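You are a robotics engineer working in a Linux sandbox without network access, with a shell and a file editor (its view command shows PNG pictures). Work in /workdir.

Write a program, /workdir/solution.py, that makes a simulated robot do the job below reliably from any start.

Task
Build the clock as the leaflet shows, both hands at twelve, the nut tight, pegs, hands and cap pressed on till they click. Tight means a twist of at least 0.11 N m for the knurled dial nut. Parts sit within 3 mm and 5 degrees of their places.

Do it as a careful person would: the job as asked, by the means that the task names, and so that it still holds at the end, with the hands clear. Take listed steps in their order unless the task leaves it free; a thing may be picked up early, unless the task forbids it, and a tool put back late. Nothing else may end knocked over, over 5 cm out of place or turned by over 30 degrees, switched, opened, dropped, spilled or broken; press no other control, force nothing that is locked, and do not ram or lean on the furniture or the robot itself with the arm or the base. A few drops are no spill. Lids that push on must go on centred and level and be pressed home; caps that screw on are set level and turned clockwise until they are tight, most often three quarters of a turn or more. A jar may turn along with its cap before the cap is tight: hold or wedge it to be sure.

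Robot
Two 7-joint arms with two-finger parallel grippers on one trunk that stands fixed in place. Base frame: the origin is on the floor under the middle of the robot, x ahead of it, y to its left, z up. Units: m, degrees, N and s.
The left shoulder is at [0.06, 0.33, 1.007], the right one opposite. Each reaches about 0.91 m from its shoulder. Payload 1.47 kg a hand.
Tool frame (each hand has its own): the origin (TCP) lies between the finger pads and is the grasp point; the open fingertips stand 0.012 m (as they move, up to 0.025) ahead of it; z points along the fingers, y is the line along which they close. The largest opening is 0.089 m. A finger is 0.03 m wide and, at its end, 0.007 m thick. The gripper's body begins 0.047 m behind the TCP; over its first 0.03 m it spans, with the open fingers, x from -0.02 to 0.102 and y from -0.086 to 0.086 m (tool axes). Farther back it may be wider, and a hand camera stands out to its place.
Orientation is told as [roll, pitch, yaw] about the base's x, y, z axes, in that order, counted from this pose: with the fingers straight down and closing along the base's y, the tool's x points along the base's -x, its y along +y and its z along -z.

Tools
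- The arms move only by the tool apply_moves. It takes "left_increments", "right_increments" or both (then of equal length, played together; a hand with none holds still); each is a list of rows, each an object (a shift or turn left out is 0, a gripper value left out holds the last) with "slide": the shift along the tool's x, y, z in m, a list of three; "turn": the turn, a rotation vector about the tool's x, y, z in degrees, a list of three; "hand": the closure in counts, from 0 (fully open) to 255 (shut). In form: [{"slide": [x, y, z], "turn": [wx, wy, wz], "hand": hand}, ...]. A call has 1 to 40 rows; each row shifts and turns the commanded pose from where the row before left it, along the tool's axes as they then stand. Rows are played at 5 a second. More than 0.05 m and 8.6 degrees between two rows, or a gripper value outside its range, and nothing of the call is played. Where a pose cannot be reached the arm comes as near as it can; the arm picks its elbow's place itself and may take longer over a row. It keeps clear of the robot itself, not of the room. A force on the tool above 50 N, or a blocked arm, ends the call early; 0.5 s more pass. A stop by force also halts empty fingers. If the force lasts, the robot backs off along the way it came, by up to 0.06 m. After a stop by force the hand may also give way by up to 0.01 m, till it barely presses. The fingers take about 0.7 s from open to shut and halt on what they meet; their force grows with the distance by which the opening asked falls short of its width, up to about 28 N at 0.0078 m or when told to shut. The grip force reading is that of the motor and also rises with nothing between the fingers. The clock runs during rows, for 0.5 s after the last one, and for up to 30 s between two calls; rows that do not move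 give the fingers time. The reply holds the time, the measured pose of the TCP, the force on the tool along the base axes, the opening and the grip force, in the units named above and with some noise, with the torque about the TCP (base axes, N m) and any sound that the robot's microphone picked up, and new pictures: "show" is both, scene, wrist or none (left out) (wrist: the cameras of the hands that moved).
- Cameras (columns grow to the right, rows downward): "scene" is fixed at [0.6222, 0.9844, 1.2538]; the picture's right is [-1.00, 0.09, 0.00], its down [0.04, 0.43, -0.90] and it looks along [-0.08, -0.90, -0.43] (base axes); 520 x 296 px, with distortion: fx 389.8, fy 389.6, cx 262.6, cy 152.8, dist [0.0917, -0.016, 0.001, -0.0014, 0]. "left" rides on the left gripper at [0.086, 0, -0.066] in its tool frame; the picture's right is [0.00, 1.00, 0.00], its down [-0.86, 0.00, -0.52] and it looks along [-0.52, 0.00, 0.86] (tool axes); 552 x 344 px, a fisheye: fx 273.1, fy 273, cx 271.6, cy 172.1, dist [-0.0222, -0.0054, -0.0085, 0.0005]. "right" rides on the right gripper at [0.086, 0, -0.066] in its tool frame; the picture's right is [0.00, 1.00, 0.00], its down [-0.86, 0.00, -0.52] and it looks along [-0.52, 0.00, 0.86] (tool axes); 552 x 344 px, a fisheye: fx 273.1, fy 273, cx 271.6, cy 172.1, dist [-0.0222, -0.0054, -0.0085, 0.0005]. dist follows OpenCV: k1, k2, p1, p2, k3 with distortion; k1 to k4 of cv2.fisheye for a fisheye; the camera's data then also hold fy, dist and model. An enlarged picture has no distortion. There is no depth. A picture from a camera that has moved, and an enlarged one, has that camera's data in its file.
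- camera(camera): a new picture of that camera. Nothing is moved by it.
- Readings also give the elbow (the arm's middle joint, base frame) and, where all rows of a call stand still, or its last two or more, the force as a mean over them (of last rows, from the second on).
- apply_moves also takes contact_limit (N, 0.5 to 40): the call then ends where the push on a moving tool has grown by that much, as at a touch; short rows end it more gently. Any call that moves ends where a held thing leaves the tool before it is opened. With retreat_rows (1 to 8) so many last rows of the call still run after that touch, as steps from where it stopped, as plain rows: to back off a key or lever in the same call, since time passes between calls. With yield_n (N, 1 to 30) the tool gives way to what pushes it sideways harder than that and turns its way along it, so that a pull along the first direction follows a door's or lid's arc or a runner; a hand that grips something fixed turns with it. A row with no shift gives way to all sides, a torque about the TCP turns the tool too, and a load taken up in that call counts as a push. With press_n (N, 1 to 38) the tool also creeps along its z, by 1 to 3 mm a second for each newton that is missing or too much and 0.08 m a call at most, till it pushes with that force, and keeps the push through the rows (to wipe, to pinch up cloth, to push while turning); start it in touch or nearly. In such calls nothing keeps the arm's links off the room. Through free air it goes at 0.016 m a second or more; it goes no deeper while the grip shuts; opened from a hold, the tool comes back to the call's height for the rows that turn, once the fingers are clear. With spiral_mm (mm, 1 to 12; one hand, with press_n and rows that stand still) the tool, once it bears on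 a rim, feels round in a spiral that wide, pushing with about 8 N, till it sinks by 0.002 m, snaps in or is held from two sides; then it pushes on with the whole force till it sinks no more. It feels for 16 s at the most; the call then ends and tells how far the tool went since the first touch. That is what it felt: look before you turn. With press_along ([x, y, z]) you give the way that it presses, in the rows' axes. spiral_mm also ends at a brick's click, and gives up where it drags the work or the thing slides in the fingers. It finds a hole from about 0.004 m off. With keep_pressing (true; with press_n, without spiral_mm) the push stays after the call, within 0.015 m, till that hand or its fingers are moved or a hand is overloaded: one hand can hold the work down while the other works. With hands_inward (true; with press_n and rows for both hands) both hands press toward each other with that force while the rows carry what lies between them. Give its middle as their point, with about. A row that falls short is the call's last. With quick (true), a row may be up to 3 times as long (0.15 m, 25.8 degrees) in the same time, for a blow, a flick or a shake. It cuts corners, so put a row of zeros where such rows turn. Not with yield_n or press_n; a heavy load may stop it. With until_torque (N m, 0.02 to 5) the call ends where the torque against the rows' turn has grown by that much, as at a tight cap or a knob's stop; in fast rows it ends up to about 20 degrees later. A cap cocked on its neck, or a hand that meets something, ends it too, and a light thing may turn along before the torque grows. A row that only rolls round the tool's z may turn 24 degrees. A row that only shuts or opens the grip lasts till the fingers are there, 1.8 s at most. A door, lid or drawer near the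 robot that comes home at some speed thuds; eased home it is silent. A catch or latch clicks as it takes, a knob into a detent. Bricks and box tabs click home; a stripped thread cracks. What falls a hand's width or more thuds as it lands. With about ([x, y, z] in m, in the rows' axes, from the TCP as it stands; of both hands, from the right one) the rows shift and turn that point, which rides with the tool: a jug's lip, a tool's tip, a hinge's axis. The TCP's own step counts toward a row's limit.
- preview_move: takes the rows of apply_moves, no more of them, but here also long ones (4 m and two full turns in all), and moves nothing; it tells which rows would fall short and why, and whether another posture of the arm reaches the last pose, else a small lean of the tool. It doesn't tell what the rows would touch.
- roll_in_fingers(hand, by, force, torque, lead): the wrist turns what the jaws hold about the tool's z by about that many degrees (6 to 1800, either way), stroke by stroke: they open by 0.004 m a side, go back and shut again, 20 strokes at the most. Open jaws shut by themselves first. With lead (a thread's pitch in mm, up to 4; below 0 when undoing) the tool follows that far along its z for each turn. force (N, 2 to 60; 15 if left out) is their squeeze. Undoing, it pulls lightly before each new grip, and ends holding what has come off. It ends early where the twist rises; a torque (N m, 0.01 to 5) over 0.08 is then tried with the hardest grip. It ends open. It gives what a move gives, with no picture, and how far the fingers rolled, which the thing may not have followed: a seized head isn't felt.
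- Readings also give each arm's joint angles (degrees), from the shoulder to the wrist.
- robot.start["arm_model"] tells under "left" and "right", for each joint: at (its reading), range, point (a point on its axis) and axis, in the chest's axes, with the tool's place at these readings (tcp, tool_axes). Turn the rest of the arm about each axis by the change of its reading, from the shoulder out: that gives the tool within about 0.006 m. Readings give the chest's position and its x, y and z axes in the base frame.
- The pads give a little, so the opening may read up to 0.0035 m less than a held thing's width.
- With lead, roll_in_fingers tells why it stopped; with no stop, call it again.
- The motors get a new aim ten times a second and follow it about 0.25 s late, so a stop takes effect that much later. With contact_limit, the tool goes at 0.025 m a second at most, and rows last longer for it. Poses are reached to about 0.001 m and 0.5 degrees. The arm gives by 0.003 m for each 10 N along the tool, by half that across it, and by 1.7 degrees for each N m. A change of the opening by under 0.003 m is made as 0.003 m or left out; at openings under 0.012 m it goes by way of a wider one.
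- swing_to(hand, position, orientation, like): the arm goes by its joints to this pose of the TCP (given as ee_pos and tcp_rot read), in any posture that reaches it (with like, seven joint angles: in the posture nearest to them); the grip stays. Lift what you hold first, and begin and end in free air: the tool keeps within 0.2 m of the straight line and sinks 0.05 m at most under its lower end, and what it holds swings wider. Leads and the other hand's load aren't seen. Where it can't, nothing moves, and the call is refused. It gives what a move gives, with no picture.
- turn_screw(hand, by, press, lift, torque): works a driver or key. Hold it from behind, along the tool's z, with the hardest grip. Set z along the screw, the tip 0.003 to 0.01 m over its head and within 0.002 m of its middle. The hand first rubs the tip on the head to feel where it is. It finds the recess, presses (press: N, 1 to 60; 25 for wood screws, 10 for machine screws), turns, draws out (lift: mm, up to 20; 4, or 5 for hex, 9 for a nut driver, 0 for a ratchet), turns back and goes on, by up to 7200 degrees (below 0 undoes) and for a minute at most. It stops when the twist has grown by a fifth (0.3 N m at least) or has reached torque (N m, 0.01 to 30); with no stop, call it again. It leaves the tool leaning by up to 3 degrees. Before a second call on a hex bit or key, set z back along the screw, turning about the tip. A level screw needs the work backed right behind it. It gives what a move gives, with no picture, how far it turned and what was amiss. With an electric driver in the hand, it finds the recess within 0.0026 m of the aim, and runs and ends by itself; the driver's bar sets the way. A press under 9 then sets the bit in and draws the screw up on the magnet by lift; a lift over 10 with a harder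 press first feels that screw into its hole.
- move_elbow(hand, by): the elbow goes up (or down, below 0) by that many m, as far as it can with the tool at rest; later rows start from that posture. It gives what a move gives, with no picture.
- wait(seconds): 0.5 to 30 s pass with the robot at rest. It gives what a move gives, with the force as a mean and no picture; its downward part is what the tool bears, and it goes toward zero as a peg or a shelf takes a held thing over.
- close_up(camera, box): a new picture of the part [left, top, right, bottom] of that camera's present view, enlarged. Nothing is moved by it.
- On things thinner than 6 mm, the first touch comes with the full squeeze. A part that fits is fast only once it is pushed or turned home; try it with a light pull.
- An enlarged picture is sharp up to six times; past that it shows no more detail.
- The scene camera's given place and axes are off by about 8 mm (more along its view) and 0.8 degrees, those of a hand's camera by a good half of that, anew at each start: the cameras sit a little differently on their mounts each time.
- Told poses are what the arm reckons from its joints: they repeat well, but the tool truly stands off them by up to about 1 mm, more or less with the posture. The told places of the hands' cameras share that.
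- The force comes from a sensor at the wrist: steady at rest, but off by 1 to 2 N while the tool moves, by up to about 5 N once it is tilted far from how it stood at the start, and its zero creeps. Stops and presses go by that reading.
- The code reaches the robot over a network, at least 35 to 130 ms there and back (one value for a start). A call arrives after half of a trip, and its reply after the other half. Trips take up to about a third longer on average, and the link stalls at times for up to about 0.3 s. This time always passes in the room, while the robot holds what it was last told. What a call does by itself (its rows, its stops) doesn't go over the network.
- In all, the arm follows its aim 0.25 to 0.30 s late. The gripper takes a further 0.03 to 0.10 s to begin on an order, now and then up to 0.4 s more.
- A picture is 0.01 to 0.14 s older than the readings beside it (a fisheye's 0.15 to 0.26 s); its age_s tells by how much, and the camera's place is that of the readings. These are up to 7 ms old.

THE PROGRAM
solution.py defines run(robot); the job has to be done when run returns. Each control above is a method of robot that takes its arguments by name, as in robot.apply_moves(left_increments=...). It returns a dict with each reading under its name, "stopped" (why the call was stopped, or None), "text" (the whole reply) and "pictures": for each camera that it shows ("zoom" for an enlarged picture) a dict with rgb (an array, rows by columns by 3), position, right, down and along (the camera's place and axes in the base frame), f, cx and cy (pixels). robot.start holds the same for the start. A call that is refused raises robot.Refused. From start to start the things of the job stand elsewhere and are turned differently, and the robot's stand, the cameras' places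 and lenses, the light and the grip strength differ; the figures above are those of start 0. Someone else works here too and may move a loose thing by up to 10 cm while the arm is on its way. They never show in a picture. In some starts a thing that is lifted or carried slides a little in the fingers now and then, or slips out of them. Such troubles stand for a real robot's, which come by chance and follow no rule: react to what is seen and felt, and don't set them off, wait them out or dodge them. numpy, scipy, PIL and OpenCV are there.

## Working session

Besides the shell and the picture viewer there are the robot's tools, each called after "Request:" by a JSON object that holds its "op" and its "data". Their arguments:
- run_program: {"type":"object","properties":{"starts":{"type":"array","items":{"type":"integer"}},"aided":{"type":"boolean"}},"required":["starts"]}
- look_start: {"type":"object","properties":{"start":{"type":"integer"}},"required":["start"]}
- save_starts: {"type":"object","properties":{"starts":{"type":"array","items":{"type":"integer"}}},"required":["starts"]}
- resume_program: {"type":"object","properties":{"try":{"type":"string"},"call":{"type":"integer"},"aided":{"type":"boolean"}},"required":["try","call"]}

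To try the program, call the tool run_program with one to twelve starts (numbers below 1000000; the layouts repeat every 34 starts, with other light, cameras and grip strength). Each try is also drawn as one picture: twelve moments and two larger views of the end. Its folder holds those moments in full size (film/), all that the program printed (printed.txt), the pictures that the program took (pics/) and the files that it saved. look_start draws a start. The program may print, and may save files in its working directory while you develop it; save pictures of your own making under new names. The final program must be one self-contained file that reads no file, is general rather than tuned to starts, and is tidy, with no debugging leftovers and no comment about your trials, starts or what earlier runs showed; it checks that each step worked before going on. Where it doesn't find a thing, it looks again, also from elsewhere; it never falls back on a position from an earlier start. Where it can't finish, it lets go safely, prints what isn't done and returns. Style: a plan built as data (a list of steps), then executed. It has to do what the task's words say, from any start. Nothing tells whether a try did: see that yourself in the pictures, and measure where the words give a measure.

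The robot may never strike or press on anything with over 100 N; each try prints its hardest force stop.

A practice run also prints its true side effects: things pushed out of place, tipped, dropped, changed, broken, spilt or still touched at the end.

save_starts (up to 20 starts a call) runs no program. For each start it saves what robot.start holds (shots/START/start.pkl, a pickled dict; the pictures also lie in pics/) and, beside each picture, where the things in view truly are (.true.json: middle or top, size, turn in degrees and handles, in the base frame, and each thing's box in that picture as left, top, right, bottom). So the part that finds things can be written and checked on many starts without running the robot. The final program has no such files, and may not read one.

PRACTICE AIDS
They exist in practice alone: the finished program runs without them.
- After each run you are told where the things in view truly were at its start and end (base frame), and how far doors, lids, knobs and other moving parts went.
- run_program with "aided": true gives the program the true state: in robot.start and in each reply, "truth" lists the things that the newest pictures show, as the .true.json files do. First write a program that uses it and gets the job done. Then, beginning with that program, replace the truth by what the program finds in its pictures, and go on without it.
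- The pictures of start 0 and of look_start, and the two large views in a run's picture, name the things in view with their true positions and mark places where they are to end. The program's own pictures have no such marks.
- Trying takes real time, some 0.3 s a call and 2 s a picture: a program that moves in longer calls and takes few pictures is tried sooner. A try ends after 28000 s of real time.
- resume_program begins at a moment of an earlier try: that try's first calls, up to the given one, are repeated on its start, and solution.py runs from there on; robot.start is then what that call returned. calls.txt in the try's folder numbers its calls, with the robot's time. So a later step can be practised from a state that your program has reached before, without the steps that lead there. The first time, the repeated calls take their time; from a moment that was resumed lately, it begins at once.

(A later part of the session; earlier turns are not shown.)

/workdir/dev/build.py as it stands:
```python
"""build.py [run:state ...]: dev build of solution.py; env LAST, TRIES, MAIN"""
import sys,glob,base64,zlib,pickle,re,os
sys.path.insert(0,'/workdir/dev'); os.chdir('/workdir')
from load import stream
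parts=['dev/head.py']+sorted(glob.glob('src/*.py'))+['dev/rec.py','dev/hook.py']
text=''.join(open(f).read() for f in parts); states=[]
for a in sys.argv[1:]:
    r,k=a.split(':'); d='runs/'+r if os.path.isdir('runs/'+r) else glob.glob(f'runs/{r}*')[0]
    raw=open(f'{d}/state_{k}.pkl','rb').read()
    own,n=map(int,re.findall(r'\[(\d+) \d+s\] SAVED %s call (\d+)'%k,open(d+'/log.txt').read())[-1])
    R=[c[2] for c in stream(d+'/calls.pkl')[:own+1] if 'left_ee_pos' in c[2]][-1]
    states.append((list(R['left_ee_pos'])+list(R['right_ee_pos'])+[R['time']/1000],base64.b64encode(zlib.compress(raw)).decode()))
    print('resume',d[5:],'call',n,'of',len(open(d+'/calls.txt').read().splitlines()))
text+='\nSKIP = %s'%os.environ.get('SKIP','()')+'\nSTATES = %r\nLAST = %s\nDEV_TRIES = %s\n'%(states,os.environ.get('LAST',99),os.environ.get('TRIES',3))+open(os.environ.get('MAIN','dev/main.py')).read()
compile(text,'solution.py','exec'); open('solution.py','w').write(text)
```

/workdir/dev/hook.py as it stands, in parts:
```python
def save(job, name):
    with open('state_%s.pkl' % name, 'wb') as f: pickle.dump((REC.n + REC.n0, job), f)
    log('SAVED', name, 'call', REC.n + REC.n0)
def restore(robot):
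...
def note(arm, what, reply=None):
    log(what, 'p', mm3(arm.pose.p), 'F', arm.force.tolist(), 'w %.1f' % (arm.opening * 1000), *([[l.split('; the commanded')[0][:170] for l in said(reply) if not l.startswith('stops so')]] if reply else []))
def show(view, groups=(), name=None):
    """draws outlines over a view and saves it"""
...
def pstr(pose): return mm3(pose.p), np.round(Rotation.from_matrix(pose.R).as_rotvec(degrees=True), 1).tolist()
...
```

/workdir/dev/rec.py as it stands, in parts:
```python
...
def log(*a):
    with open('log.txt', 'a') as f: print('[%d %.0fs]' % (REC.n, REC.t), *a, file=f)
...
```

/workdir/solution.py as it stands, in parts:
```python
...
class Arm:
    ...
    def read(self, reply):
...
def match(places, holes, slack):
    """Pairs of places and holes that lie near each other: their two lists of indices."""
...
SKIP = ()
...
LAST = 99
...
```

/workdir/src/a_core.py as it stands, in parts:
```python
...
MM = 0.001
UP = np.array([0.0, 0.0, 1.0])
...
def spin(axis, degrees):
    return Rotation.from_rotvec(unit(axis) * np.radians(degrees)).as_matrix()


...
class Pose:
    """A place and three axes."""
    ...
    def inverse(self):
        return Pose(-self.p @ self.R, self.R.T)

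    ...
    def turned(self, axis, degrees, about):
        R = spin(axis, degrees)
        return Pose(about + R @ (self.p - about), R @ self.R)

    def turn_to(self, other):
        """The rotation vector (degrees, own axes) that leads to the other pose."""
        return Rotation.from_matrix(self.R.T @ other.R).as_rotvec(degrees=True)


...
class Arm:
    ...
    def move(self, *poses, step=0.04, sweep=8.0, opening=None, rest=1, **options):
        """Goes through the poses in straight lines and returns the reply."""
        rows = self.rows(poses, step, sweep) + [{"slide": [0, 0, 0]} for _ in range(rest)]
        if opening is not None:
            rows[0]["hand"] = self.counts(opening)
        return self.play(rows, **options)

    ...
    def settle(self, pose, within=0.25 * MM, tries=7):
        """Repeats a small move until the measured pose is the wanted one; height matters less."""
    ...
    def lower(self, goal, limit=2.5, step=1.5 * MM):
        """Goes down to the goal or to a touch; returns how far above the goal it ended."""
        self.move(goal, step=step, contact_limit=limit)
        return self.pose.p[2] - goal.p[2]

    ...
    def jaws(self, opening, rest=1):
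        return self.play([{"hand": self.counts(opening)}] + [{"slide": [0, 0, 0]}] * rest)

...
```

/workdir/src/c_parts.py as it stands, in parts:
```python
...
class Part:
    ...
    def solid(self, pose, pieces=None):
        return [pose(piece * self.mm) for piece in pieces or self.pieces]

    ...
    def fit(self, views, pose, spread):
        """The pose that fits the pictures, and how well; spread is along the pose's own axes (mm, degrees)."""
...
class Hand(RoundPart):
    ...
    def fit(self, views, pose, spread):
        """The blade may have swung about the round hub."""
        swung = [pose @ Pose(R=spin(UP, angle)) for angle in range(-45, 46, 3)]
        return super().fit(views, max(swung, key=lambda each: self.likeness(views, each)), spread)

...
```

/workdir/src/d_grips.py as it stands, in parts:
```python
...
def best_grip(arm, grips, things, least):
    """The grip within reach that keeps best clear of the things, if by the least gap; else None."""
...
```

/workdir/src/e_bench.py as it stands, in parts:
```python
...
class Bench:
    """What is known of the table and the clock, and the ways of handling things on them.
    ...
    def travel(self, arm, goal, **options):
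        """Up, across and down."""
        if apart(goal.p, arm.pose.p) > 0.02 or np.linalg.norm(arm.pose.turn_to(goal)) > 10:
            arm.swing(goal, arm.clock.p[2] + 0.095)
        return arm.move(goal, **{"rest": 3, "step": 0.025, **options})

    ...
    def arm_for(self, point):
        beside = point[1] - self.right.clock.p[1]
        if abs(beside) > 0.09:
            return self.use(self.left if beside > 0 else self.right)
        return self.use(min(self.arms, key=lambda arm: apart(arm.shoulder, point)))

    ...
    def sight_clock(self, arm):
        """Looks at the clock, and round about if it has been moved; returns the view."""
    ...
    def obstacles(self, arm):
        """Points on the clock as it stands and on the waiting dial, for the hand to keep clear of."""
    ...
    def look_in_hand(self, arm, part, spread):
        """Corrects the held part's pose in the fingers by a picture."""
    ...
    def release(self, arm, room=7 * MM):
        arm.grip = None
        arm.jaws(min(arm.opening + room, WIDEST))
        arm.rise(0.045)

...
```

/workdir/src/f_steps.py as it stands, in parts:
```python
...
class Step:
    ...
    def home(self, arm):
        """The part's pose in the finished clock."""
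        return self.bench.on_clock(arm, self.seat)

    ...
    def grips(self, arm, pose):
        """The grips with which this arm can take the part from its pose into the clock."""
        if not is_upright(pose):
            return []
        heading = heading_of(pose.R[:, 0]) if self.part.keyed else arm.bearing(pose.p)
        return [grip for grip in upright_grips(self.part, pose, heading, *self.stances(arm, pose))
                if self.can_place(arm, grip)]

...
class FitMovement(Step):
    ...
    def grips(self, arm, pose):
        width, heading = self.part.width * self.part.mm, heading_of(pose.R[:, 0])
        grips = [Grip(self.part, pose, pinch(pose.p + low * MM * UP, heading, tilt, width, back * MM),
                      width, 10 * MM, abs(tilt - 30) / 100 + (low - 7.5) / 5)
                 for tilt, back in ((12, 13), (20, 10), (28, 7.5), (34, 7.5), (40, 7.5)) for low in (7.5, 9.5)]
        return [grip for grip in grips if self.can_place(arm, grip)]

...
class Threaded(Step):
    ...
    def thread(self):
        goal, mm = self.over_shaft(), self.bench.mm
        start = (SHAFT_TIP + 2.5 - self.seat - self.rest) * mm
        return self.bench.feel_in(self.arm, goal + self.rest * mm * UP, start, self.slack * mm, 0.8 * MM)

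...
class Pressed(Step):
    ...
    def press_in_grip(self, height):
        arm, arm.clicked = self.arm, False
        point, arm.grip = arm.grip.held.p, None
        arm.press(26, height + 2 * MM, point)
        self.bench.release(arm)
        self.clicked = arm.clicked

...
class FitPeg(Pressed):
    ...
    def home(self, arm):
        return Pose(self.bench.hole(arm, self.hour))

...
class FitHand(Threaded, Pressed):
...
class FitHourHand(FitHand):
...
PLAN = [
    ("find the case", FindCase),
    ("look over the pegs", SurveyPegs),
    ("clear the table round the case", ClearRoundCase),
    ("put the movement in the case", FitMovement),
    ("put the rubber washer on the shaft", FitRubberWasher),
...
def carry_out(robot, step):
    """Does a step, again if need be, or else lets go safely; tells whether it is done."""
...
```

```bash
cd /workdir; sed -n 1,330p src/f_steps.py
```

```text
# ---------------------------------------------------------------- the steps

class Step:
    """One step of the leaflet: a part is put in its place, seen to sit there, and made fast."""

    kind, seat = None, 0.0         # the kind of part, and the height of its underside in the clock
    travel = 0.0                   # how much higher it may sit until it is made fast
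    lows, tilts = (1.2, 3.0, 4.5), (32, 42, 22, 52)

    def __init__(self, bench):
        self.bench, self.arm = bench, bench.right
        self.part = self.kind and self.kind(bench.mm)

    def attempt(self, again):
        if not (again and self.part and self.sits()):
            self.place()
            if not self.sits():
                raise Trouble("the part does not sit in its place")
        self.bench.left.grip = self.bench.right.grip = None
        self.fasten()

    def place(self):
        raise NotImplementedError

    def fasten(self):
        pass

    def give_up(self):
        """Puts down what is still held."""
        for arm in self.bench.arms:
            if arm.grip:
                self.bench.lay_down(arm, *self.bench.free_room(arm))

    def home(self, arm):
        """The part's pose in the finished clock."""
        return self.bench.on_clock(arm, self.seat)

    def goal(self, arm, grip, home):
        return grip.tool(home) if self.part.keyed else grip.upright(home.p, arm.bearing(home.p))

    def can_place(self, arm, grip):
        goal = self.goal(arm, grip, self.home(arm))
        return arm.reaches(goal + [0.004, 0, -0.01]) and arm.reaches(goal + [0.004, 0, 0.07])

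    def stances(self, arm, pose):
        """How high on the part the pads' corners may stand (mm), and how the tool may lean."""
        return self.lows, self.tilts

    def grips(self, arm, pose):
        """The grips with which this arm can take the part from its pose into the clock."""
        if not is_upright(pose):
            return []
        heading = heading_of(pose.R[:, 0]) if self.part.keyed else arm.bearing(pose.p)
        return [grip for grip in upright_grips(self.part, pose, heading, *self.stances(arm, pose))
                if self.can_place(arm, grip)]

    def take(self):
        self.arm = self.bench.take(self.part, self.grips)
        return self.arm

    def is_seen(self, part, lifts=(0.0,)):
        """Looks whether the part is in its place, or higher by one of the lifts; a soft one may hang askew."""
        self.bench.sight_clock(self.arm)
        home = self.home(self.arm)
        view = self.arm.view(home.p, part.extent + 0.01)
        pose, quality = max((part.fit([view], home + lift * part.mm * UP, (1, 1, 3, 0, 0, 4)) for lift in lifts),
                            key=lambda fit: fit[1])
        log('sits', pstr(home.inverse() @ pose), round(quality, 2), round(part.likeness([view], pose), 1))
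        show(view, [part.solid(pose)], 'sits')
        self.turned = home.turn_to(pose)[2]
        return (quality > 0.4 or part.soft and part.convinces([view], pose)) and apart(pose.p, home.p) < 2.5 * MM

    def sits(self):
        return self.is_seen(self.part, {0.0, self.travel / 2, self.travel})


class FindCase(Step):
    """The case stays where it stands; it serves to calibrate the cameras."""

    def place(self):
        for arm in (self.bench.left, self.bench.right):
            self.bench.calibrate_arm(arm)

    def sits(self):
        return np.linalg.norm(self.bench.left.clock.p - self.bench.right.clock.p) < 4 * MM


class SurveyPegs(Step):
    """A look over the pegs tells where their tray is, and the shades of their paints in this light."""

    def place(self):
        bench, self.shades = self.bench, {"orange": [], "teal": []}
        for shift in [(-0.06, -0.28), (-0.06, -0.36), (-0.06, -0.18), (0.03, -0.3)]:
            spot = bench.middle + [*shift, 0]
            arm, view = bench.overview(spot)
            show(view, [], 'over')
            for colour, shades in self.shades.items():
                peg = Peg(bench.mm, colour)
                poses = sorted((pose for _, pose in bench.spot(arm, view, peg, spot)),
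                               key=lambda pose: -peg.likeness([view], pose))
                shades += [view.shade_at(pose(circle(3, peg.height / 2) * bench.mm)) for pose in poses[:3]]
            if self.sits():
                for arm in bench.arms:
                    arm.shades.update({colour: tuple(np.median(shades, axis=0))
                                       for colour, shades in self.shades.items()})
                log('shades', {colour: np.round(shades, 2).tolist() for colour, shades in self.shades.items()})
                return

    def sits(self):
        return min(len(shades) for shades in self.shades.values()) >= 5


class ClearRoundCase(Step):
    """Small parts that lie where the dial will overhang are moved to a free place."""

    def strays(self):
        bench = self.bench
        arm, view = bench.overview(bench.right.clock.p + [0, -0.1, 0])
        return [(part, pose.p) for part in (Peg(bench.mm, "teal"), Peg(bench.mm, "orange"), Cap(bench.mm))
                for doubts, pose in bench.spot(arm, view, part, bench.right.clock.p + [0, -0.1, 0])
                if doubts < 1 and 72 < apart(pose.p, arm.clock.p) / bench.mm < DIAL_RADIUS + 24]

    def place(self):
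        bench, self.moved = self.bench, self.strays()
        for part, spot in self.moved:
            found = bench.inspect(bench.right, part, spot)
            if found:
                bench.relocate(bench.right, part, *found)

    def sits(self):
        return not (self.moved and self.strays())


class FitMovement(Step):
    kind, seat = Movement, POCKET_FLOOR

    def grips(self, arm, pose):
        width, heading = self.part.width * self.part.mm, heading_of(pose.R[:, 0])
        grips = [Grip(self.part, pose, pinch(pose.p + low * MM * UP, heading, tilt, width, back * MM),
                      width, 10 * MM, abs(tilt - 30) / 100 + (low - 7.5) / 5)
                 for tilt, back in ((12, 13), (20, 10), (28, 7.5), (34, 7.5), (40, 7.5)) for low in (7.5, 9.5)]
        return [grip for grip in grips if self.can_place(arm, grip)]

    def draw_out(self, arm, shaft, pose):
        """Draws the movement by its shaft from under the dial to the nearest free place."""
        bench, width = self.bench, shaft.width * shaft.mm
        chart, room = bench.free_room(arm)
        worth = (np.minimum(room, 0.034) + np.minimum(bench.beyond_dial(chart.grid), 0.062)
                 - 0.1 * apart(chart.grid, pose.p))
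        way = (chart.grid.reshape(-1, 3)[np.argmax(worth)] - pose.p) * [1, 1, 0]
        log('draw out', mm3(way))
        tool = pinch(pose.p + 41 * shaft.mm * UP, arm.bearing(pose.p), 30, width)
        bench.pick(arm, Grip(shaft, pose, tool, width, 10 * MM), 8 * MM)
        arm.shift(way, step=4 * MM, contact_limit=4)
        arm.lower(arm.pose + -0.016 * UP)
        bench.laid[shaft.name] = arm.pose(arm.grip.held.p)
        bench.release(arm)

    def uncover(self):
        """Sees to it that the movement does not lie under the rim of the waiting dial."""
        bench, shaft, arm = self.bench, Shaft(self.bench.mm), self.bench.find_dial()
        view, clear, before = arm.view(bench.dial.p, 0.18), 45 * bench.mm, bench.dial.p + [-0.11, -0.04, 0]
        if any(doubts < 1 and bench.beyond_dial(pose.p) > clear
               for doubts, pose in bench.spot(*bench.overview(before), self.part, before)):
            return
        chart = Chart(view, Pose(bench.on_table(arm, bench.dial.p, 30)), 0.16, 0.5 * MM)
        spots = blobs(chart, view.tint("yellow"), 1.5 * MM, 0.15, 0.008)
        for spot in [spot for spot in spots if MM < bench.beyond_dial(spot) < clear][:5]:
            found = bench.inspect(bench.use(arm), shaft, spot)
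            if found:
                return self.draw_out(arm, shaft, found[0])

    def place(self):
        if not self.bench.left.grip:
            self.uncover()
        bench, arm = self.bench, self.take()
        bench.travel(arm, arm.grip.tool(self.home(arm)) + arm.clock.R @ [-0.03, 0, 0.06])
        if not bench.see_clock(arm, arm.view(bench.on_clock(arm, CASE_TOP).p, 0.11)):
            raise Trouble("the case is not where it was")
        bench.look_in_hand(arm, self.part, (2, 2, 0.3, 0.3, 1, 1))
        goal = arm.grip.tool(self.home(arm))
        bench.travel(arm, goal + 0.035 * UP, rest=0)
        if arm.lower(goal + 0.015 * UP, 4, 4 * MM) > 2 * MM:
            raise Trouble("the case is not where it was")
        bench.feel_in(arm, goal + -2 * MM * UP, 0.016, 4.5 * MM, 1.2 * MM)
        bench.release(arm)
        bench.landmark = self.part, self.seat


class Threaded(Step):
    """A part that goes over the shaft."""

    rest, slack = 0.0, 0.0         # how far above its seat it is let down to, and how much higher it may stick

    def over_shaft(self):
        """Brings the part over the shaft's tip; returns the tool's pose with the part at home."""
        bench, arm = self.bench, self.take()
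        above = (SHAFT_TIP + 8 - self.seat) * bench.mm * UP
        goal = self.goal(arm, arm.grip, self.home(arm))
        bench.travel(arm, goal + (above + 0.03 * np.cross(goal.R[:, 1], UP) + 0.011 * self.part.keyed * goal.R[:, 1]))
        foot = bench.find_shaft(arm)
        self.look_in_hand(arm)
        goal = self.goal(arm, arm.grip, self.home(arm) + (foot - arm.clock.p))
        arm.move(goal + above, step=0.015)
        return goal

    def look_in_hand(self, arm):
        self.bench.look_in_hand(arm, self.part, (2, 2, 0.3, 0.5, 2, 3))

    def thread(self):
        goal, mm = self.over_shaft(), self.bench.mm
        start = (SHAFT_TIP + 2.5 - self.seat - self.rest) * mm
        return self.bench.feel_in(self.arm, goal + self.rest * mm * UP, start, self.slack * mm, 0.8 * MM)

    def place(self):
        self.thread()
        self.bench.release(self.arm, 9 * MM)


class FitWasher(Threaded):
    def stances(self, arm, pose):
        """Off its pin, a washer is held only if the pads' corners touch the floor just beyond its middle."""
        if abs(pose.p[2] - self.bench.on_clock(arm, PIN_TOP).p[2]) < 3.5 * MM:
            return self.lows, self.tilts
        return (-1.5,), (52, 60, 42), -1.8 * MM


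class FitRubberWasher(FitWasher):
    kind, seat, rest, slack, travel = RubberWasher, MOVEMENT_TOP, 9.0, 9.0, 14.0
    lows, tilts = (-2.5,), (45, 52)

    def look_in_hand(self, arm):
        pass

    def fasten(self):
        """Rubber clings to the thread, so the fingers, astride the shaft, slide it down."""
        bench, opening = self.bench, 13.5 * MM
        arm = self.arm = bench.arm_for(self.arm.clock.p)
        top = bench.on_clock(arm, self.seat + self.part.height).p
        for tilt in range(0, 40, 2):
            goal = pinch(top, arm.bearing(top), tilt, opening, back=(15 if tilt == 0 else 6) * MM)
            if arm.reaches(goal + -3 * MM * UP):
                break
        bench.travel(arm, goal + 0.05 * UP, opening=opening)
        arm.settle(goal + 0.042 * UP, 0.5 * MM, 3)
        arm.lower(goal + -1.5 * MM * UP, 4, 2.5 * MM)
        log('ram', tilt, mm3(arm.pose.p - goal.p))
        arm.rise(0.06)
        if not self.is_seen(self.part):
            raise Trouble("the rubber washer is not down")


class FitDial(Step):
    """The left hand takes the dial by its near rim; the right hand's camera guides it over the shaft."""

    kind, seat = Dial, CASE_TOP

    def at_rim(self, rim, heading, lever, lifted, pitch, opening, gap=0.0):
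        """The tool's pose, pitched down, with its lower finger under the rim; the dial is lifted about a pivot."""
        R, way = lean(heading, 90 - pitch) @ spin(UP, -90), level(heading)
        edge = rim + lever * (way - spin(np.cross(UP, way), lifted) @ way)
        across = spin(np.cross(UP, way), pitch) @ UP
        return Pose(edge + (opening / 2 - gap) * across + (0.016 - tip_reach(opening)) * R[:, 2], R)

    def lift(self, arm):
        bench, thickness = self.bench, self.part.thickness * self.bench.mm
        bench.find_dial()
        heading = heading_of(bench.dial.R[:, 0])
        pose = Pose(bench.on_table(arm, bench.dial.p, self.part.rests[0]), spin(UP, heading))
        rim, lever = pose.p - DIAL_RADIUS * bench.mm * level(heading), (DIAL_RADIUS + 35) * bench.mm
        first = self.at_rim(rim, heading, lever, 0, 35, 0.026, 0.004)
        before = first + -0.03 * level(heading)
        bench.travel(bench.use(arm), before + 0.03 * UP, opening=0.026)
        if arm.move(before, first, step=4 * MM, contact_limit=4)["stopped"]:
            arm.shift(-0.03 * level(heading), step=0.01)
            raise Trouble("something is in the way of the dial")
        angles = [(16 * share, 35 - 19 * share) for share in np.linspace(0, 1, 13)]
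        openings = [0.004 + (0.016 * np.sin(np.radians(pitch - lifted)) + thickness) / np.cos(np.radians(pitch - lifted))
                    for lifted, pitch in angles]
        rows = arm.rows([self.at_rim(rim, heading, lever, *angle, opening)
                         for angle, opening in zip(angles, openings)], 0.05, 8)
        for row, opening in list(zip(rows, openings))[::4]:
            row["hand"] = arm.counts(opening)
        arm.play(rows)
        arm.move(self.at_rim(rim, heading, lever, 16, 16, thickness), opening=0, rest=4)
        log('dial grip', 'w %.1f' % (arm.opening * 1000), arm.force, arm.joints)
        pivot = rim + lever * level(heading)
        arm.grip = Grip(self.part, pose.turned(np.cross(UP, level(heading)), 16, pivot), arm.pose, thickness, 0)
        arm.shift(0.06 * UP, step=8 * MM)
        bench.check_hold(arm)

    def watch(self, arm, eye):
        """Corrects the dial's pose in the fingers by the other hand's camera."""
        view = eye.view(self.bench.on_clock(eye, 40).p, 0.125)
        seen = self.part.fit_holes(view, arm.pose @ arm.grip.held)
        log('watch', pstr((arm.pose @ arm.grip.held).inverse() @ seen))
        show(view, [self.part.solid(seen)], 'watch')
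        arm.grip.held = arm.pose.inverse() @ seen

    def place(self):
        bench, arm, eye = self.bench, self.bench.left, self.bench.right
        if not arm.grip:
            self.lift(arm)
        bench.sight_clock(eye)
        middle = bench.on_clock(eye, 35).p
        bench.look_from(eye, middle, 0.28, 45, 8, turn=75 - eye.bearing(middle))
        eye.jaws(0)
        if not bench.see_clock(eye, eye.view(middle, 0.125)):
            raise Trouble("the case is not where it was")
        goal = lambda height: arm.grip.tool(bench.on_clock(eye, height) @ Pose(R=spin([0, 1, 0], 10)))
        arm.move(goal(95), goal(70), step=0.025, rest=3)
        log('dial over', arm.joints)
        for _ in range(2):
            self.watch(arm, eye)
            arm.settle(goal(62), 0.3 * MM, 5)
        bench.feel_in(arm, goal(48), 14 * bench.mm, 2 * MM, 1.5 * MM)
        self.watch(arm, eye)
        bench.feel_in(arm, goal(35.5), 12.5 * bench.mm, 2 * MM, 0.7 * MM)
        view = eye.view(middle, 0.125)
        log('hanger %.2f' % hanger_shown(view, eye.clock, bench.mm))
        show(view, [], 'hanger')
        if hanger_shown(view, eye.clock, bench.mm) < 0.15:
            raise Trouble("the case is not where it was")
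        bench.face, bench.landmark, bench.dial = DIAL_TOP, (Sleeve(bench.mm), 0.0), None
        self.ease_down(arm, 10, 160 * bench.mm)

    def ease_down(self, arm, slope, lever):
        """The fingers open and sink from under the rim of the sloping dial, whose far side bears already."""
```

```bash
cd /workdir; sed -n 331,600p src/f_steps.py; cat dev/main.py; cat dev/x15.py
```

```text
        heading = heading_of(arm.pose.R[:, 2])
        rim = arm.pose.p - self.at_rim(np.zeros(3), heading, lever, slope, slope, arm.grip.width).p
        arm.grip = None
        for lifted, pitch, opening in ((9.5, 12, 0.010), (7, 22, 0.022), (3, 30, 0.036), (-1, 35, 0.044)):
            arm.move(self.at_rim(rim, heading, lever, lifted, pitch, opening), opening=opening, step=3 * MM, sweep=2)
        back = arm.pose + -0.04 * level(heading)
        arm.move(back, back + 0.1 * UP, step=0.01)

    def sits(self):
        bench, eye = self.bench, self.bench.right
        if bench.face != DIAL_TOP:
            return False
        view = bench.sight_clock(eye)
        off = self.home(eye).inverse() @ self.part.fit_holes(view, self.home(eye))
        log('sits', pstr(off))
        return np.linalg.norm(off.p) < 3 * MM and np.linalg.norm(Pose().turn_to(off)) < 2

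    def give_up(self):
        arm = self.bench.left
        if arm.grip:
            self.bench.park(arm)
            arm.lower(arm.grip.tool(arm.grip.source), 3, 3 * MM)
            self.ease_down(arm, 16, (DIAL_RADIUS + 35) * self.bench.mm)


class Pressed(Step):
    """A part that is pushed home till it clicks: in the grip first, and then with the fingertips."""

    astride, clicked = 0.0, False

    def press_in_grip(self, height):
        arm, arm.clicked = self.arm, False
        point, arm.grip = arm.grip.held.p, None
        arm.press(26, height + 2 * MM, point)
        self.bench.release(arm)
        self.clicked = arm.clicked

    def fasten(self):
        if not self.clicked:
            arm = self.arm = self.bench.arm_for(self.home(self.arm).p)
            arm.clicked, top = False, self.home(arm).p + self.part.height * self.bench.mm * UP
            height = self.bench.push_home(arm, top, self.astride, self.travel * self.bench.mm)
            self.clicked = arm.clicked or -3 * MM < height < -1.0 * MM
            if not (self.clicked and self.sits()):
                raise Trouble(f"the {self.part.name} has not clicked")


class FitPeg(Pressed):
    lows, tilts, travel = (2.0,), (25, 35, 45, 55), Peg.stem

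    def __init__(self, bench, colour, hour):
        super().__init__(bench)
        self.part, self.hour = Peg(bench.mm, colour), hour

    def home(self, arm):
        return Pose(self.bench.hole(arm, self.hour))

    def tilt_for(self, arm):
        """The least lean with which an arm reaches the hole; None if it does not."""
        home, width = self.home(arm), self.part.width * self.part.mm
        return next((tilt for tilt in range(30, 61, 5) if self.can_place(
            arm, Grip(self.part, home, pinch(home.p, arm.bearing(home.p), tilt, width), width, 0))), None)

    def grips(self, arm, pose):
        if abs(pose.R[2, 2]) < 0.15 and self.tilt_for(self.bench.other(arm)):
            return stem_grips(self.part, pose)
        return super().grips(arm, pose)

    def place(self):
        bench, arm, stem = self.bench, self.take(), Peg.stem * self.bench.mm
        if arm.grip.width < Peg.radius * bench.mm:
            arm = self.arm = bench.hand_over(arm, self.tilt_for(bench.other(arm)))
        hole = self.home(arm).p
        bench.travel(arm, self.goal(arm, arm.grip, Pose(hole)) + (0.033 * UP - 0.02 * level(arm.bearing(hole))))
        view = arm.view(hole, 0.03)
        holes = dark_holes(Chart(view, Pose(hole), 0.01, 0.15 * MM), 2.9 * bench.mm)
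        log('hole', mm3(holes - hole))
        show(view, [], 'hole')
        if not len(holes):
            raise Trouble(f"the hole at {self.hour} is not where it was")
        bench.look_in_hand(arm, Crown(self.part), (2, 2, 0.3, 1, 1, 0))
        goal = self.goal(arm, arm.grip, Pose(holes[0]))
        beside = goal + 5.5 * MM * unit((arm.clock.p - hole) * [1, 1, 0])
        arm.move(beside + (stem + 6 * MM) * UP, step=0.01)
        face = arm.lower(beside)
        log('face %.1f' % ((face - stem) * 1000))
        arm.rise(2 * MM)
        self.press_in_grip(bench.feel_in(arm, goal, face + 2 * MM, face - 0.9 * MM, 2 * MM))

    def fasten(self):
        super().fasten()
        self.bench.pegs[self.hour] = self.part.colour
        self.bench.laid.pop(self.part.name, None)


class FitBrassWasher(FitWasher):
    kind, seat, rest, slack = BrassWasher, DIAL_TOP, 4.6, 2.5
    lows, tilts = (-3.0,), (35, 45, 52)

    def sits(self):
        return self.is_seen(Gleam(self.part))


class FitNut(Threaded):
    kind, seat, rest, slack = Nut, 29.0, 1.0, 4.2
    twist = 0.13                   # N m, to be read at least
    missing = False                # from above the washer looks like the nut; the fingers tell them apart

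    def place(self):
        self.missing = False
        super().place()

    def sits(self):
        return not self.missing and self.is_seen(Gleam(self.part))

    def at_nut(self, arm, turn, tilt):
        """The tool's pose with the TCP on the shaft and the fingertips on the dial beside the nut."""
        foot = self.bench.on_clock(arm, DIAL_TOP).p
        pose = Pose(foot, lean(arm.bearing(foot) + turn, tilt))
        return pose + (foot[2] - lowest(pose, finger_boxes(self.part.width * self.part.mm))) * UP

    def turn(self, arm, angles, **options):
        """Turns clockwise about the shaft, pushing down so that the case stays put."""
        down = -arm.pose.R.T @ UP
        return arm.play([{"turn": (angle * down).tolist()} for angle in angles],
                        press_n=7, press_along=down.tolist(), **options)

    @staticmethod
    def idle_twist(arm):
        """What the wrist reads with nothing to turn."""
        readings = []
        for _ in range(6):
            arm.pause()
            readings.append(arm.moment[2])
        return np.mean(readings)

    def try_twist(self, arm, idle):
        """Turns on in small steps until the pads slip; returns the twist that the nut took."""
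        twists = []
        for _ in range(14):
            self.turn(arm, (2.5, 0, 0, 0), keep_pressing=True)
            twists.append(arm.moment[2] - idle)
            if len(twists) > 4 and not 0.06 < np.mean(twists[-3:]) < 0.19:
                break
        log('twists', np.round(twists, 2))
        return np.mean(twists[-min(6, len(twists) - 2):])

    def fasten(self):
        bench = self.bench
        arm = self.arm = bench.arm_for(self.arm.clock.p)
        opening = self.part.width * bench.mm + 8 * MM
        bench.sight_clock(arm)
        tilt = next((tilt for tilt in range(6, 40, 2) if arm.reaches(self.at_nut(arm, 60, tilt) + [0.004, 0, -0.008])
                     and arm.reaches(self.at_nut(arm, -60, tilt) + [0.004, 0, -0.008])), 40)
        start, stiff = self.at_nut(arm, 60, tilt), False
        bench.travel(arm, start + 0.04 * UP, opening=opening)
        arm.settle(start + 0.02 * UP, 0.4 * MM, 3)
        face = arm.lower(start + -4 * MM * UP, 3, 2.5 * MM) - 4 * MM
        log('face %.1f' % (face * 1000))
        if face > 3 * MM:
            raise Trouble("the nut is not where it was")
        start += (face + 2 * MM) * UP
        for stroke in range(36):
            arm.settle(start, 0.35 * MM, 3)
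            idle = self.idle_twist(arm) if stiff else 0.0
            arm.jaws(0)
            if arm.opening < opening - 0.012:
                self.missing = stroke == 0
                raise Trouble("the nut is not in the fingers")
            tight = stiff and self.try_twist(arm, idle) > self.twist
            stiff = not stiff and bool(self.turn(arm, [5] * 24, until_torque=0.11)["stopped"])
            log('stroke', tilt, stiff, tight, arm.moment, mm3(arm.pose.p - start.p))
            arm.pause()
            arm.jaws(opening)
            if tight:
                return arm.rise(0.05)
            arm.move(start + MM * UP, rest=0)
        raise Trouble("the nut does not get tight")


class FitHand(Threaded, Pressed):
    astride = 7 * MM

    def place(self):
        height, arm = self.thread(), self.arm
        self.look_in_hand(arm)
        hand = arm.pose @ arm.grip.held
        log('askew %.1f' % hand.turn_to(arm.clock)[2])
        if abs(hand.turn_to(arm.clock)[2]) > 1.5:
            arm.move(arm.pose.turned(UP, hand.turn_to(arm.clock)[2], hand.p), sweep=2)
        self.press_in_grip(height)

    def fasten(self):
        super().fasten()
        self.bench.landmark = self.part, self.seat


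class FitHourHand(FitHand):
    kind, seat, slack, travel = HourHand, 38.0, 5.5, 7.0


class FitMinuteHand(FitHand):
    kind, seat, slack, travel = MinuteHand, 45.4, 9.0, 13.0


class FitCap(Threaded, Pressed):
    kind, seat, travel = Cap, 52.3, 7.0

    def look_in_hand(self, arm):
        self.bench.look_in_hand(arm, Crown(self.part), (2, 2, 0.3, 1, 1, 0))

    def place(self):
        goal, arm = self.over_shaft(), self.arm
        beside = goal + 4.2 * self.bench.mm * goal.R[:, 1]
        arm.settle(beside + 0.01 * UP, 0.4 * MM, 3)
        tip = arm.lower(beside)
        log('tip %.1f' % (tip * 1000))
        arm.rise(2 * MM)
        self.press_in_grip(self.bench.feel_in(arm, goal, tip + 2 * MM, tip - 1.2 * MM, 0.9 * MM))


# ---------------------------------------------------------------- the job

PLAN = [
    ("find the case", FindCase),
    ("look over the pegs", SurveyPegs),
    ("clear the table round the case", ClearRoundCase),
    ("put the movement in the case", FitMovement),
    ("put the rubber washer on the shaft", FitRubberWasher),
    ("put the dial on", FitDial),
    *[(f"press an orange peg in at {hour}", FitPeg, "orange", hour) for hour in (12, 3, 6, 9)],
    *[(f"press a teal peg in at {hour}", FitPeg, "teal", hour) for hour in (1, 2, 4, 5, 7, 8, 10, 11)],
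    ("put the brass washer on the shaft", FitBrassWasher),
    ("screw the nut tight", FitNut),
    ("press the hour hand on at twelve", FitHourHand),
    ("press the minute hand on at twelve", FitMinuteHand),
    ("press the cap on", FitCap),
]
TRIES = 8


def succeeds(robot, action, *details):
    try:
        action(*details)
        return True
    except (Trouble, robot.Refused) as trouble:
        log('TROUBLE', trouble)
        print("  trouble:", trouble)
        return False


def carry_out(robot, step):
    """Does a step, again if need be, or else lets go safely; tells whether it is done."""
    for count in range(TRIES):
        if succeeds(robot, step.attempt, count > 0):
            return True
        any(succeeds(robot, step.bench.recover) for _ in range(3))
    succeeds(robot, step.give_up)
    return False


def run(robot):
    bench, left_over = Bench(robot), []
    for name, kind, *details in PLAN:
        if left_over or not carry_out(robot, kind(bench, *details)):
            left_over.append(name)
    for arm in bench.arms:
        succeeds(robot, bench.park, arm)
    print("Not done: " + "; ".join(left_over) if left_over else "The clock is built.")
def run(robot):
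    job = restore(robot); B, first = job if job else (Bench(REC), 0)
    global TRIES
    TRIES = DEV_TRIES; ok = True; t0 = time.time()
    try:
        for i, (name, kind, *details) in list(enumerate(PLAN))[first:LAST]:
            if i in SKIP: continue
            log('=====', i, name, 'cpu %.0f' % time.process_time())
            if i > first: save((B, i), str(i))
            if not carry_out(REC, kind(B, *details)): print('FAILED', i, name); ok = False; break
        if ok and LAST < len(PLAN): save((B, LAST), str(LAST))
        else:
            for arm in B.arms: succeeds(REC, B.park, arm)
            if ok: print('built')
    except Exception:
        log(traceback.format_exc()); print('CRASH', traceback.format_exc()[-300:])
def run(robot):
    job = restore(robot); B, first = job if job else (Bench(REC), 0)
    global TRIES
    TRIES = DEV_TRIES; take = Bench.take; now = {}
    def dropping(self, part, grips):
        arm = take(self, part, grips)
        if now.pop('drop', False):
            rng = np.random.default_rng(int(abs(self.right.clock.p[1]) * 1e4) + now['i'] + SEED)
            arm.shift(rng.uniform(0.01, 0.06) * UP, step=0.02, rest=0)
            way = level(rng.uniform(0, 360))
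            rows = arm.rows([arm.pose + (rng.uniform(0.02, 0.04) * way + 0.02 * UP)], 0.01, 8)
            rows[-2]['hand'] = arm.counts(arm.opening + 0.012); arm.play(rows); arm.jaws(0)
            raise Trouble('DROPPED')
        return arm
    Bench.take = dropping
    try:
        for i, (name, kind, *details) in list(enumerate(PLAN))[first:LAST]:
            if i in SKIP: continue
            log('=====', i, name, 'cpu %.0f' % time.process_time())
            if i > first: save((B, i), str(i))
            now.update(drop=i in DROP and not (job and i == first and NODROP_FIRST), i=i)
            step = kind(B, *details)
            if now['drop']:
                succeeds(REC, step.attempt, False); B.recover(); save((B, i), '%dd' % i)
            if not carry_out(REC, step): print('FAILED', i, name)
        for arm in B.arms: succeeds(REC, B.park, arm)
    except Exception:
        log(traceback.format_exc()); print('CRASH', traceback.format_exc()[-300:])
```

```bash
cd /workdir; cat dev/head.py; cat dev/rec.py; cat dev/hook.py; cat dev/ed.py; cat dev/lg.sh; ls runs | tail -30; df -h /workdir | tail -1; python -c "import pyflakes; print(pyflakes.__version__)"; python --version
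```

```text
import sys, types
__name__ = 'sol'
class _M(types.ModuleType):
    def __getattr__(s, k):
        try: return globals()[k]
        except KeyError: raise AttributeError(k)
sys.modules['sol'] = _M('sol')


# ---- development harness
import pickle, time, traceback, base64, zlib
np.set_printoptions(precision=4, suppress=True, linewidth=170)
_LOG = []
def log(*a):
    with open('log.txt', 'a') as f: print('[%d %.0fs]' % (REC.n, REC.t), *a, file=f)
def keep(tag, **kw):
    with open('keep.pkl', 'ab') as f: pickle.dump(dict(tag=tag, n=REC.n, npic=REC.npic, **kw), f)
class Recorder:
    def __init__(s, robot, n=0):
        s._r = robot; s.start = robot.start; s.Refused = robot.Refused; s.n = n; s.npic = 0; s.t = 0; s.truth = {}; s.last = None
        s._put('start', {}, robot.start)
    def _put(s, name, kw, reply):
        r = {k: v for k, v in reply.items() if k != 'pictures'}
        r['pictures'] = {c: {k: v for k, v in p.items() if k != 'rgb'} for c, p in reply.get('pictures', {}).items()}
        s.npic += len(r['pictures']); s.t = reply.get('time', s.t); s.last = reply
        if reply.get('pictures'):
            for t in reply.get('truth', []): s.truth[t['name'], tuple(t['centre'])] = t
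        with open('calls.pkl', 'ab') as f: pickle.dump((name, kw, r), f)
    def __getattr__(s, name):
        if name.startswith('__'): raise AttributeError(name)
        def call(**kw):
            try: reply = getattr(s._r, name)(**kw)
            except s.Refused as e:
                log('REFUSED', name, e); raise
            s.n += 1; s._put(name, kw, reply)
            return reply
        return call
    def __reduce__(s): return (_rec, ())
def _rec(): return REC
def things(name): return [t for t in REC.truth.values() if name in t['name']]
def said(reply):
    return [l for l in reply['text'].split('\n') if l.strip() and not l.startswith(('left_', 'right_', 'time', 'chest', 'left joints', 'right joints'))]


def save(job, name):
    with open('state_%s.pkl' % name, 'wb') as f: pickle.dump((REC.n + REC.n0, job), f)
    log('SAVED', name, 'call', REC.n + REC.n0)
def restore(robot):
    global REC
    if not STATES or robot.start.get('time', 1) < 0.5:
        REC = Recorder(robot); REC.n0 = 0; return None
    REC = Recorder(robot)
    R = robot.start if 'left_ee_pos' in robot.start else REC.wait(seconds=0.5)
    STATE = min(STATES, key=lambda s: np.linalg.norm(np.r_[R['left_ee_pos'], R['right_ee_pos'], R['time'] / 1000] - s[0]))[1]
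    n, job = pickle.loads(zlib.decompress(base64.b64decode(STATE))); REC.n0 = n
    job[0].__dict__.setdefault('dial', None)
    return job
def mm3(v): return (np.round(np.asarray(v) * 1000, 1) + 0.0).tolist()
def note(arm, what, reply=None):
    log(what, 'p', mm3(arm.pose.p), 'F', arm.force.tolist(), 'w %.1f' % (arm.opening * 1000), *([[l.split('; the commanded')[0][:170] for l in said(reply) if not l.startswith('stops so')]] if reply else []))
def show(view, groups=(), name=None):
    """draws outlines over a view and saves it"""
    im = np.clip(view.rgb, 0, 255).astype(np.uint8).copy()
    for pieces in groups:
        ends, sh, n = outline(view, pieces, 4.0)
        for p in view.pixels(between(pieces, ends, sh)):
            x, y = np.round(p).astype(int)
            if 0 < x < im.shape[1] and 0 <= y < im.shape[0]: im[y, x] = 255; im[y, x - 1] = 0
    cv2.imwrite('d%04d_%s.jpg' % (REC.n + REC.n0, name), im[:, :, ::-1], [cv2.IMWRITE_JPEG_QUALITY, 92])
def posed(part, pose): return [pose(part.mm * p) for p in part.pieces]
def pstr(pose): return mm3(pose.p), np.round(Rotation.from_matrix(pose.R).as_rotvec(degrees=True), 1).tolist()
_TR = []
def trace(*a): _TR.append(':'.join(str(float(x)).rstrip('0').rstrip('.') for x in a))
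def traced():
    s = ' '.join(_TR); _TR.clear(); return s
def sub(path, old, new, count=1):
    path='/workdir/src/'+[f for f in __import__('os').listdir('/workdir/src') if f.startswith(path)][0]
    s=open(path).read()
    assert s.count(old)>=1 and (count!=1 or s.count(old)==1), (path, s.count(old), old[:60])
    open(path,'w').write(s.replace(old,new))
#!/bin/bash
# lg.sh run [from-step] : the log without spot lines
d=$(ls -d /workdir/runs/$1* | head -1); [ -d /workdir/runs/$1 ] && d=/workdir/runs/$1
awk -v s="===== ${2:-} " 'BEGIN{p=(s=="=====  ")} index($0,s){p=1} p' $d/log.txt | grep -v "  spot\|SAVED" | cut -c1-${W:-170} | head -${3:-200}
044_start15
044_start16
044_start18
044_start19
044_start2
044_start3
044_start4
044_start6
045_start15
046_start34
046_start35
046_start36
046_start38
046_start39
046_start44
046_start45
046_start48
046_start49
046_start50
046_start52
046_start53
047_start68
047_start69
047_start70
047_start71
047_start72
047_start73
048_start71
049_start72
050_start72
/dev/vda        252G  7.1G   75G   9% /
Python 3.13.15Traceback (most recent call last):
  File "<string>", line 1, in <module>
    import pyflakes; print(pyflakes.__version__)
    ^^^^^^^^^^^^^^^
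ModuleNotFoundError: No module named 'pyflakes'
```

```bash
cd /workdir; cat > dev/final.py <<'EOF'
"""final.py [out]: the final solution, without the development lines; lints it a little"""
import glob, re, ast, sys, os, builtins
os.chdir('/workdir')
lines = ''.join(open(f).read() for f in sorted(glob.glob('src/*.py'))).split('\n')
text = '\n'.join(l for l in lines if not re.match(r'\s*(log|show|trace)\(', l))
tree = ast.parse(text)
for n, l in enumerate(text.split('\n'), 1):
    if len(l) > 120: print('long', n, len(l), l.strip()[:70])
names = [n for n in ast.walk(tree) if isinstance(n, ast.Name)]
loaded = {n.id for n in names if isinstance(n.ctx, ast.Load)} | {n.attr for n in ast.walk(tree) if isinstance(n, ast.Attribute) and isinstance(n.ctx, ast.Load)}
for f in ast.walk(tree):
    if isinstance(f, (ast.FunctionDef, ast.ClassDef)) and f.name not in loaded and not f.name.startswith('__') and f.name != 'run': print('unused def', f.name)
    if isinstance(f, ast.FunctionDef):
        ns = [n for n in ast.walk(f) if isinstance(n, ast.Name)]
        un = ({n.id for n in ns if isinstance(n.ctx, ast.Store)} | {a.arg for a in f.args.args}) - {n.id for n in ns if isinstance(n.ctx, ast.Load)} - {'_', 'self'}
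        if un: print('unused in', f.name, f.lineno, un)
    if isinstance(f, ast.Attribute) and isinstance(f.ctx, ast.Store) and f.attr not in loaded: print('unused attr', f.attr, f.lineno)
    if isinstance(f, (ast.Import, ast.ImportFrom)):
        for a in f.names:
            if (a.asname or a.name) not in loaded: print('unused import', a.name)
stored = {n.id for n in names if isinstance(n.ctx, ast.Store)}
print('never read', sorted(stored - loaded - {'_'}))
known = stored | {f.name for f in ast.walk(tree) if isinstance(f, (ast.FunctionDef, ast.ClassDef))} | {a.arg for a in ast.walk(tree) if isinstance(a, ast.arg)} | {a.asname or a.name for a in ast.walk(tree) if isinstance(a, ast.alias)} | set(dir(builtins)) | {h.name for h in ast.walk(tree) if isinstance(h, ast.ExceptHandler)}
print('undefined', {n.id for n in names} - known)
out = sys.argv[1] if len(sys.argv) > 1 else 'solution.py'
open(out, 'w').write(text); print(out, len(text.split('\n')), 'lines')
EOF
python dev/final.py /tmp/final.py
```

```text
long 1256 121 grips += [Grip(part, pose, tool, width, room, awkward + more, tips and
long 1614 122 prints = np.vstack([footprint(each, pose) for each in [grip] + (stem_g
long 2030 121 openings = [0.004 + (0.016 * np.sin(np.radians(pitch - lifted)) + thic
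unused in layers 838 {'pose'}
unused in layers 911 {'pose'}
unused in guesses 936 {'view', 'half'}
unused in layers 1101 {'pose'}
unused in lay_down 1603 {'worth'}
unused in stances 1803 {'pose', 'arm'}
unused in look_in_hand 1985 {'arm'}
never read []
undefined set()
/tmp/final.py 2334 lines
```

```bash
cd /workdir; cat > dev/x17.py <<'EOF'
def run(robot):
    job = restore(robot); B, first = job
    try:
        step = FitHourHand(B); step.arm = arm = B.arm_for(B.right.clock.p)
        B.sight_clock(arm); home = step.home(arm)
        def look():
            B.sight_clock(arm)
            view = arm.view(home.p, step.part.extent + 0.01)
            pose, q = step.part.fit([view], home, (1, 1, 3, 0, 0, 4))
            log('seen', pstr(home.inverse() @ pose), q); show(view, [step.part.solid(pose)], 'seen')
            return pose
        pose = look()
        a = home.turn_to(pose)[2]
        pose = home @ Pose(R=spin(UP, a))
        grip = best_grip(arm, step.grips(arm, pose), B.obstacles(arm)[:1], -1)
        tool = grip.tool(pose)
        B.travel(arm, tool + 0.035 * UP, opening=grip.opening)
        arm.settle(tool + 0.018 * UP, 0.4 * MM, 3)
        log('down', arm.lower(tool, 3, 3 * MM))
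        arm.jaws(0); note(arm, 'gripped')
        for k in range(6):
            r = arm.move(arm.pose.turned(UP, -a / 6, home.p), sweep=1.5)
            note(arm, 'turn', r); log(arm.moment)
        B.release(arm)
        look()
    except Exception:
        log(traceback.format_exc()); print('CRASH', traceback.format_exc()[-300:])
EOF
MAIN=dev/x17.py python dev/build.py 046_start38:21
```

```text
resume 046_start38 call 2030 of 2131
```

Request:
{"op": "resume_program", "data": {"try": "046_start38", "call": 2030}}

```text
start 38: the program ran to its end; ended at 2858 s after 25 calls; force stops 0; side effects: none; picture: runs/051_start38/film.png
truly, at the start (base frame, m): clock case middle [0.75, -0.085, 0.765], turned -95.0 degrees; clock movement middle [0.644, 0.166, 0.782], turned -90.0 degrees; printed clock dial middle [0.788, 0.247, 0.791], turned -90.0 degrees; rubber washer middle [0.632, 0.256, 0.764], turned -90.0 degrees; brass washer middle [0.632, 0.331, 0.764], turned -90.0 degrees; teal hour peg middle [0.582, -0.357, 0.768], turned -95.0 degrees; teal hour peg middle [0.582, -0.384, 0.761], turned -22.0 degrees; orange hour peg middle [0.632, -0.337, 0.761], turned -74.0 degrees; teal hour peg middle [0.631, -0.209, 0.755], turned 9.0 degrees; teal hour peg middle [0.573, -0.188, 0.755], turned -51.0 degrees; orange hour peg middle [0.677, -0.259, 0.761], turned -33.0 degrees; teal hour peg middle [0.665, -0.285, 0.761], turned -39.0 degrees; teal hour peg middle [0.609, -0.399, 0.761], turned -73.0 degrees; orange hour peg middle [0.681, -0.431, 0.761], turned 10.0 degrees; teal hour peg middle [0.718, -0.302, 0.761], turned -105.0 degrees; teal hour peg middle [0.691, -0.366, 0.768], turned -95.0 degrees
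truly, at the end (base frame, m): clock case middle [0.74, -0.084, 0.765], turned -99.0 degrees; clock movement middle [0.727, -0.082, 0.783], turned -98.0 degrees; printed clock dial middle [0.721, -0.082, 0.775], turned -99.0 degrees; rubber washer middle [0.721, -0.081, 0.772], turned -93.0 degrees; brass washer middle [0.737, -0.1, 0.778], turned 67.0 degrees; teal hour peg middle [0.946, 0.108, 0.755], turned -151.0 degrees; teal hour peg middle [0.738, -0.461, 0.761], turned -65.0 degrees; orange hour peg middle [0.731, -0.018, 0.781], turned -24.0 degrees; teal hour peg middle [0.675, -0.126, 0.789], turned 97.0 degrees; teal hour peg middle [0.741, -0.413, 0.761], turned 64.0 degrees; orange hour peg middle [0.658, -0.071, 0.781], turned -31.0 degrees; teal hour peg middle [0.773, -0.461, 0.761], turned 36.0 degrees; teal hour peg middle [0.777, -0.647, 0.755], turned -47.0 degrees; orange hour peg middle [0.785, -0.091, 0.776], turned -45.0 degrees; teal hour peg middle [0.788, -0.588, 0.755], turned -145.0 degrees; teal hour peg middle [0.797, -0.107, 0.789], turned -61.0 degrees
```

```bash
cd /workdir; cat runs/051_start38/log.txt | cut -c1-200; cat runs/051_start38/printed.txt | tail -5
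```

```text
[2 2829s] clock right [-1.9, -2.8, 0.0] -8.96
[4 2830s] clock right [-0.1, 0.2, 0.0] -8.96
[5 2830s] seen ([0.1, 0.1, 0.2], [-0.0, -0.0, -25.6]) 0.03636363636363636
[11 2841s] down -0.0007831446416298737
[12 2842s] gripped p [718.9, -81.0, 819.1] F [0.0, -0.5, 0.7] w 5.5
[13 2843s] turn p [719.5, -80.8, 819.5] F [0.5, -0.1, 0.6] w 5.5 []
[13 2843s] [ 0.13 -0.03  0.01]
[14 2845s] turn p [719.5, -80.9, 819.4] F [0.2, -0.5, 0.7] w 5.5 []
[14 2845s] [0.09 0.01 0.03]
[15 2846s] turn p [719.4, -81.0, 819.4] F [0.3, 0.0, 0.6] w 5.5 []
[15 2846s] [0.1  0.02 0.01]
[16 2848s] turn p [719.2, -81.0, 819.5] F [0.7, -1.7, 0.8] w 5.5 []
[16 2848s] [ 0.05  0.02 -0.01]
[17 2849s] turn p [719.0, -81.1, 819.4] F [0.3, -0.8, 0.5] w 5.5 []
[17 2849s] [0.08 0.02 0.  ]
[18 2850s] turn p [718.9, -81.0, 819.4] F [-0.1, -1.3, 0.9] w 5.5 []
[18 2850s] [0.1  0.05 0.04]
[24 2858s] clock right [0.2, 0.2, 0.0] -8.82
[25 2858s] seen ([0.1, 0.2, 0.1], [-0.0, -0.0, -25.1]) 0.03636363636363636
```

```bash
cd /workdir; cat > dev/x17.py <<'EOF'
def run(robot):
    job = restore(robot); B, first = job if job else (Bench(REC), 0)
    def place(self):
        height, arm = self.thread(), self.arm
        self.look_in_hand(arm)
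        hand = arm.pose @ arm.grip.held
        log('askew %.1f' % hand.turn_to(arm.clock)[2])
        arm.move(arm.pose.turned(UP, hand.turn_to(arm.clock)[2] + 12, hand.p), sweep=2)
        self.press_in_grip(height)
    FitHand.place = place
    def fix(step):
        step.arm = arm = B.arm_for(B.right.clock.p)
        B.sight_clock(arm); home = step.home(arm)
        def look():
            B.sight_clock(arm)
            view = arm.view(home.p, step.part.extent + 0.01)
            pose, q = step.part.fit([view], home, (1, 1, 3, 0, 0, 4))
            log('seen', pstr(home.inverse() @ pose), q); show(view, [step.part.solid(pose)], 'seen')
            return pose
        pose = look()
        a = home.turn_to(pose)[2]
        pose = home @ Pose(R=spin(UP, a))
        grip = best_grip(arm, step.grips(arm, pose), pose(step.part.spared * B.mm), -1)
        tool = grip.tool(pose)
        B.travel(arm, tool + 0.035 * UP, opening=grip.opening)
        arm.settle(tool + 0.018 * UP, 0.4 * MM, 3)
        log('down', arm.lower(tool, 3, 3 * MM))
        arm.jaws(0); note(arm, 'gripped'); log(arm.moment)
        for k in range(6):
            r = arm.move(arm.pose.turned(UP, -a / 6, home.p), sweep=1.5)
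            note(arm, 'turn', r); log(arm.moment)
        B.release(arm)
        look()
    try:
        for i, (name, kind, *details) in list(enumerate(PLAN))[first:LAST]:
            if i in SKIP: continue
            log('=====', i, name, 'cpu %.0f' % time.process_time())
            if i > first: save((B, i), str(i))
            step = kind(B, *details)
            if not carry_out(REC, step): print('FAILED', i, name); break
            if i in (20, 21): fix(step)
    except Exception:
        log(traceback.format_exc()); print('CRASH', traceback.format_exc()[-300:])
EOF
SKIP="[1,2]+list(range(4,20))" LAST=22 MAIN=dev/x17.py python dev/build.py
```

```text
(no output)
```

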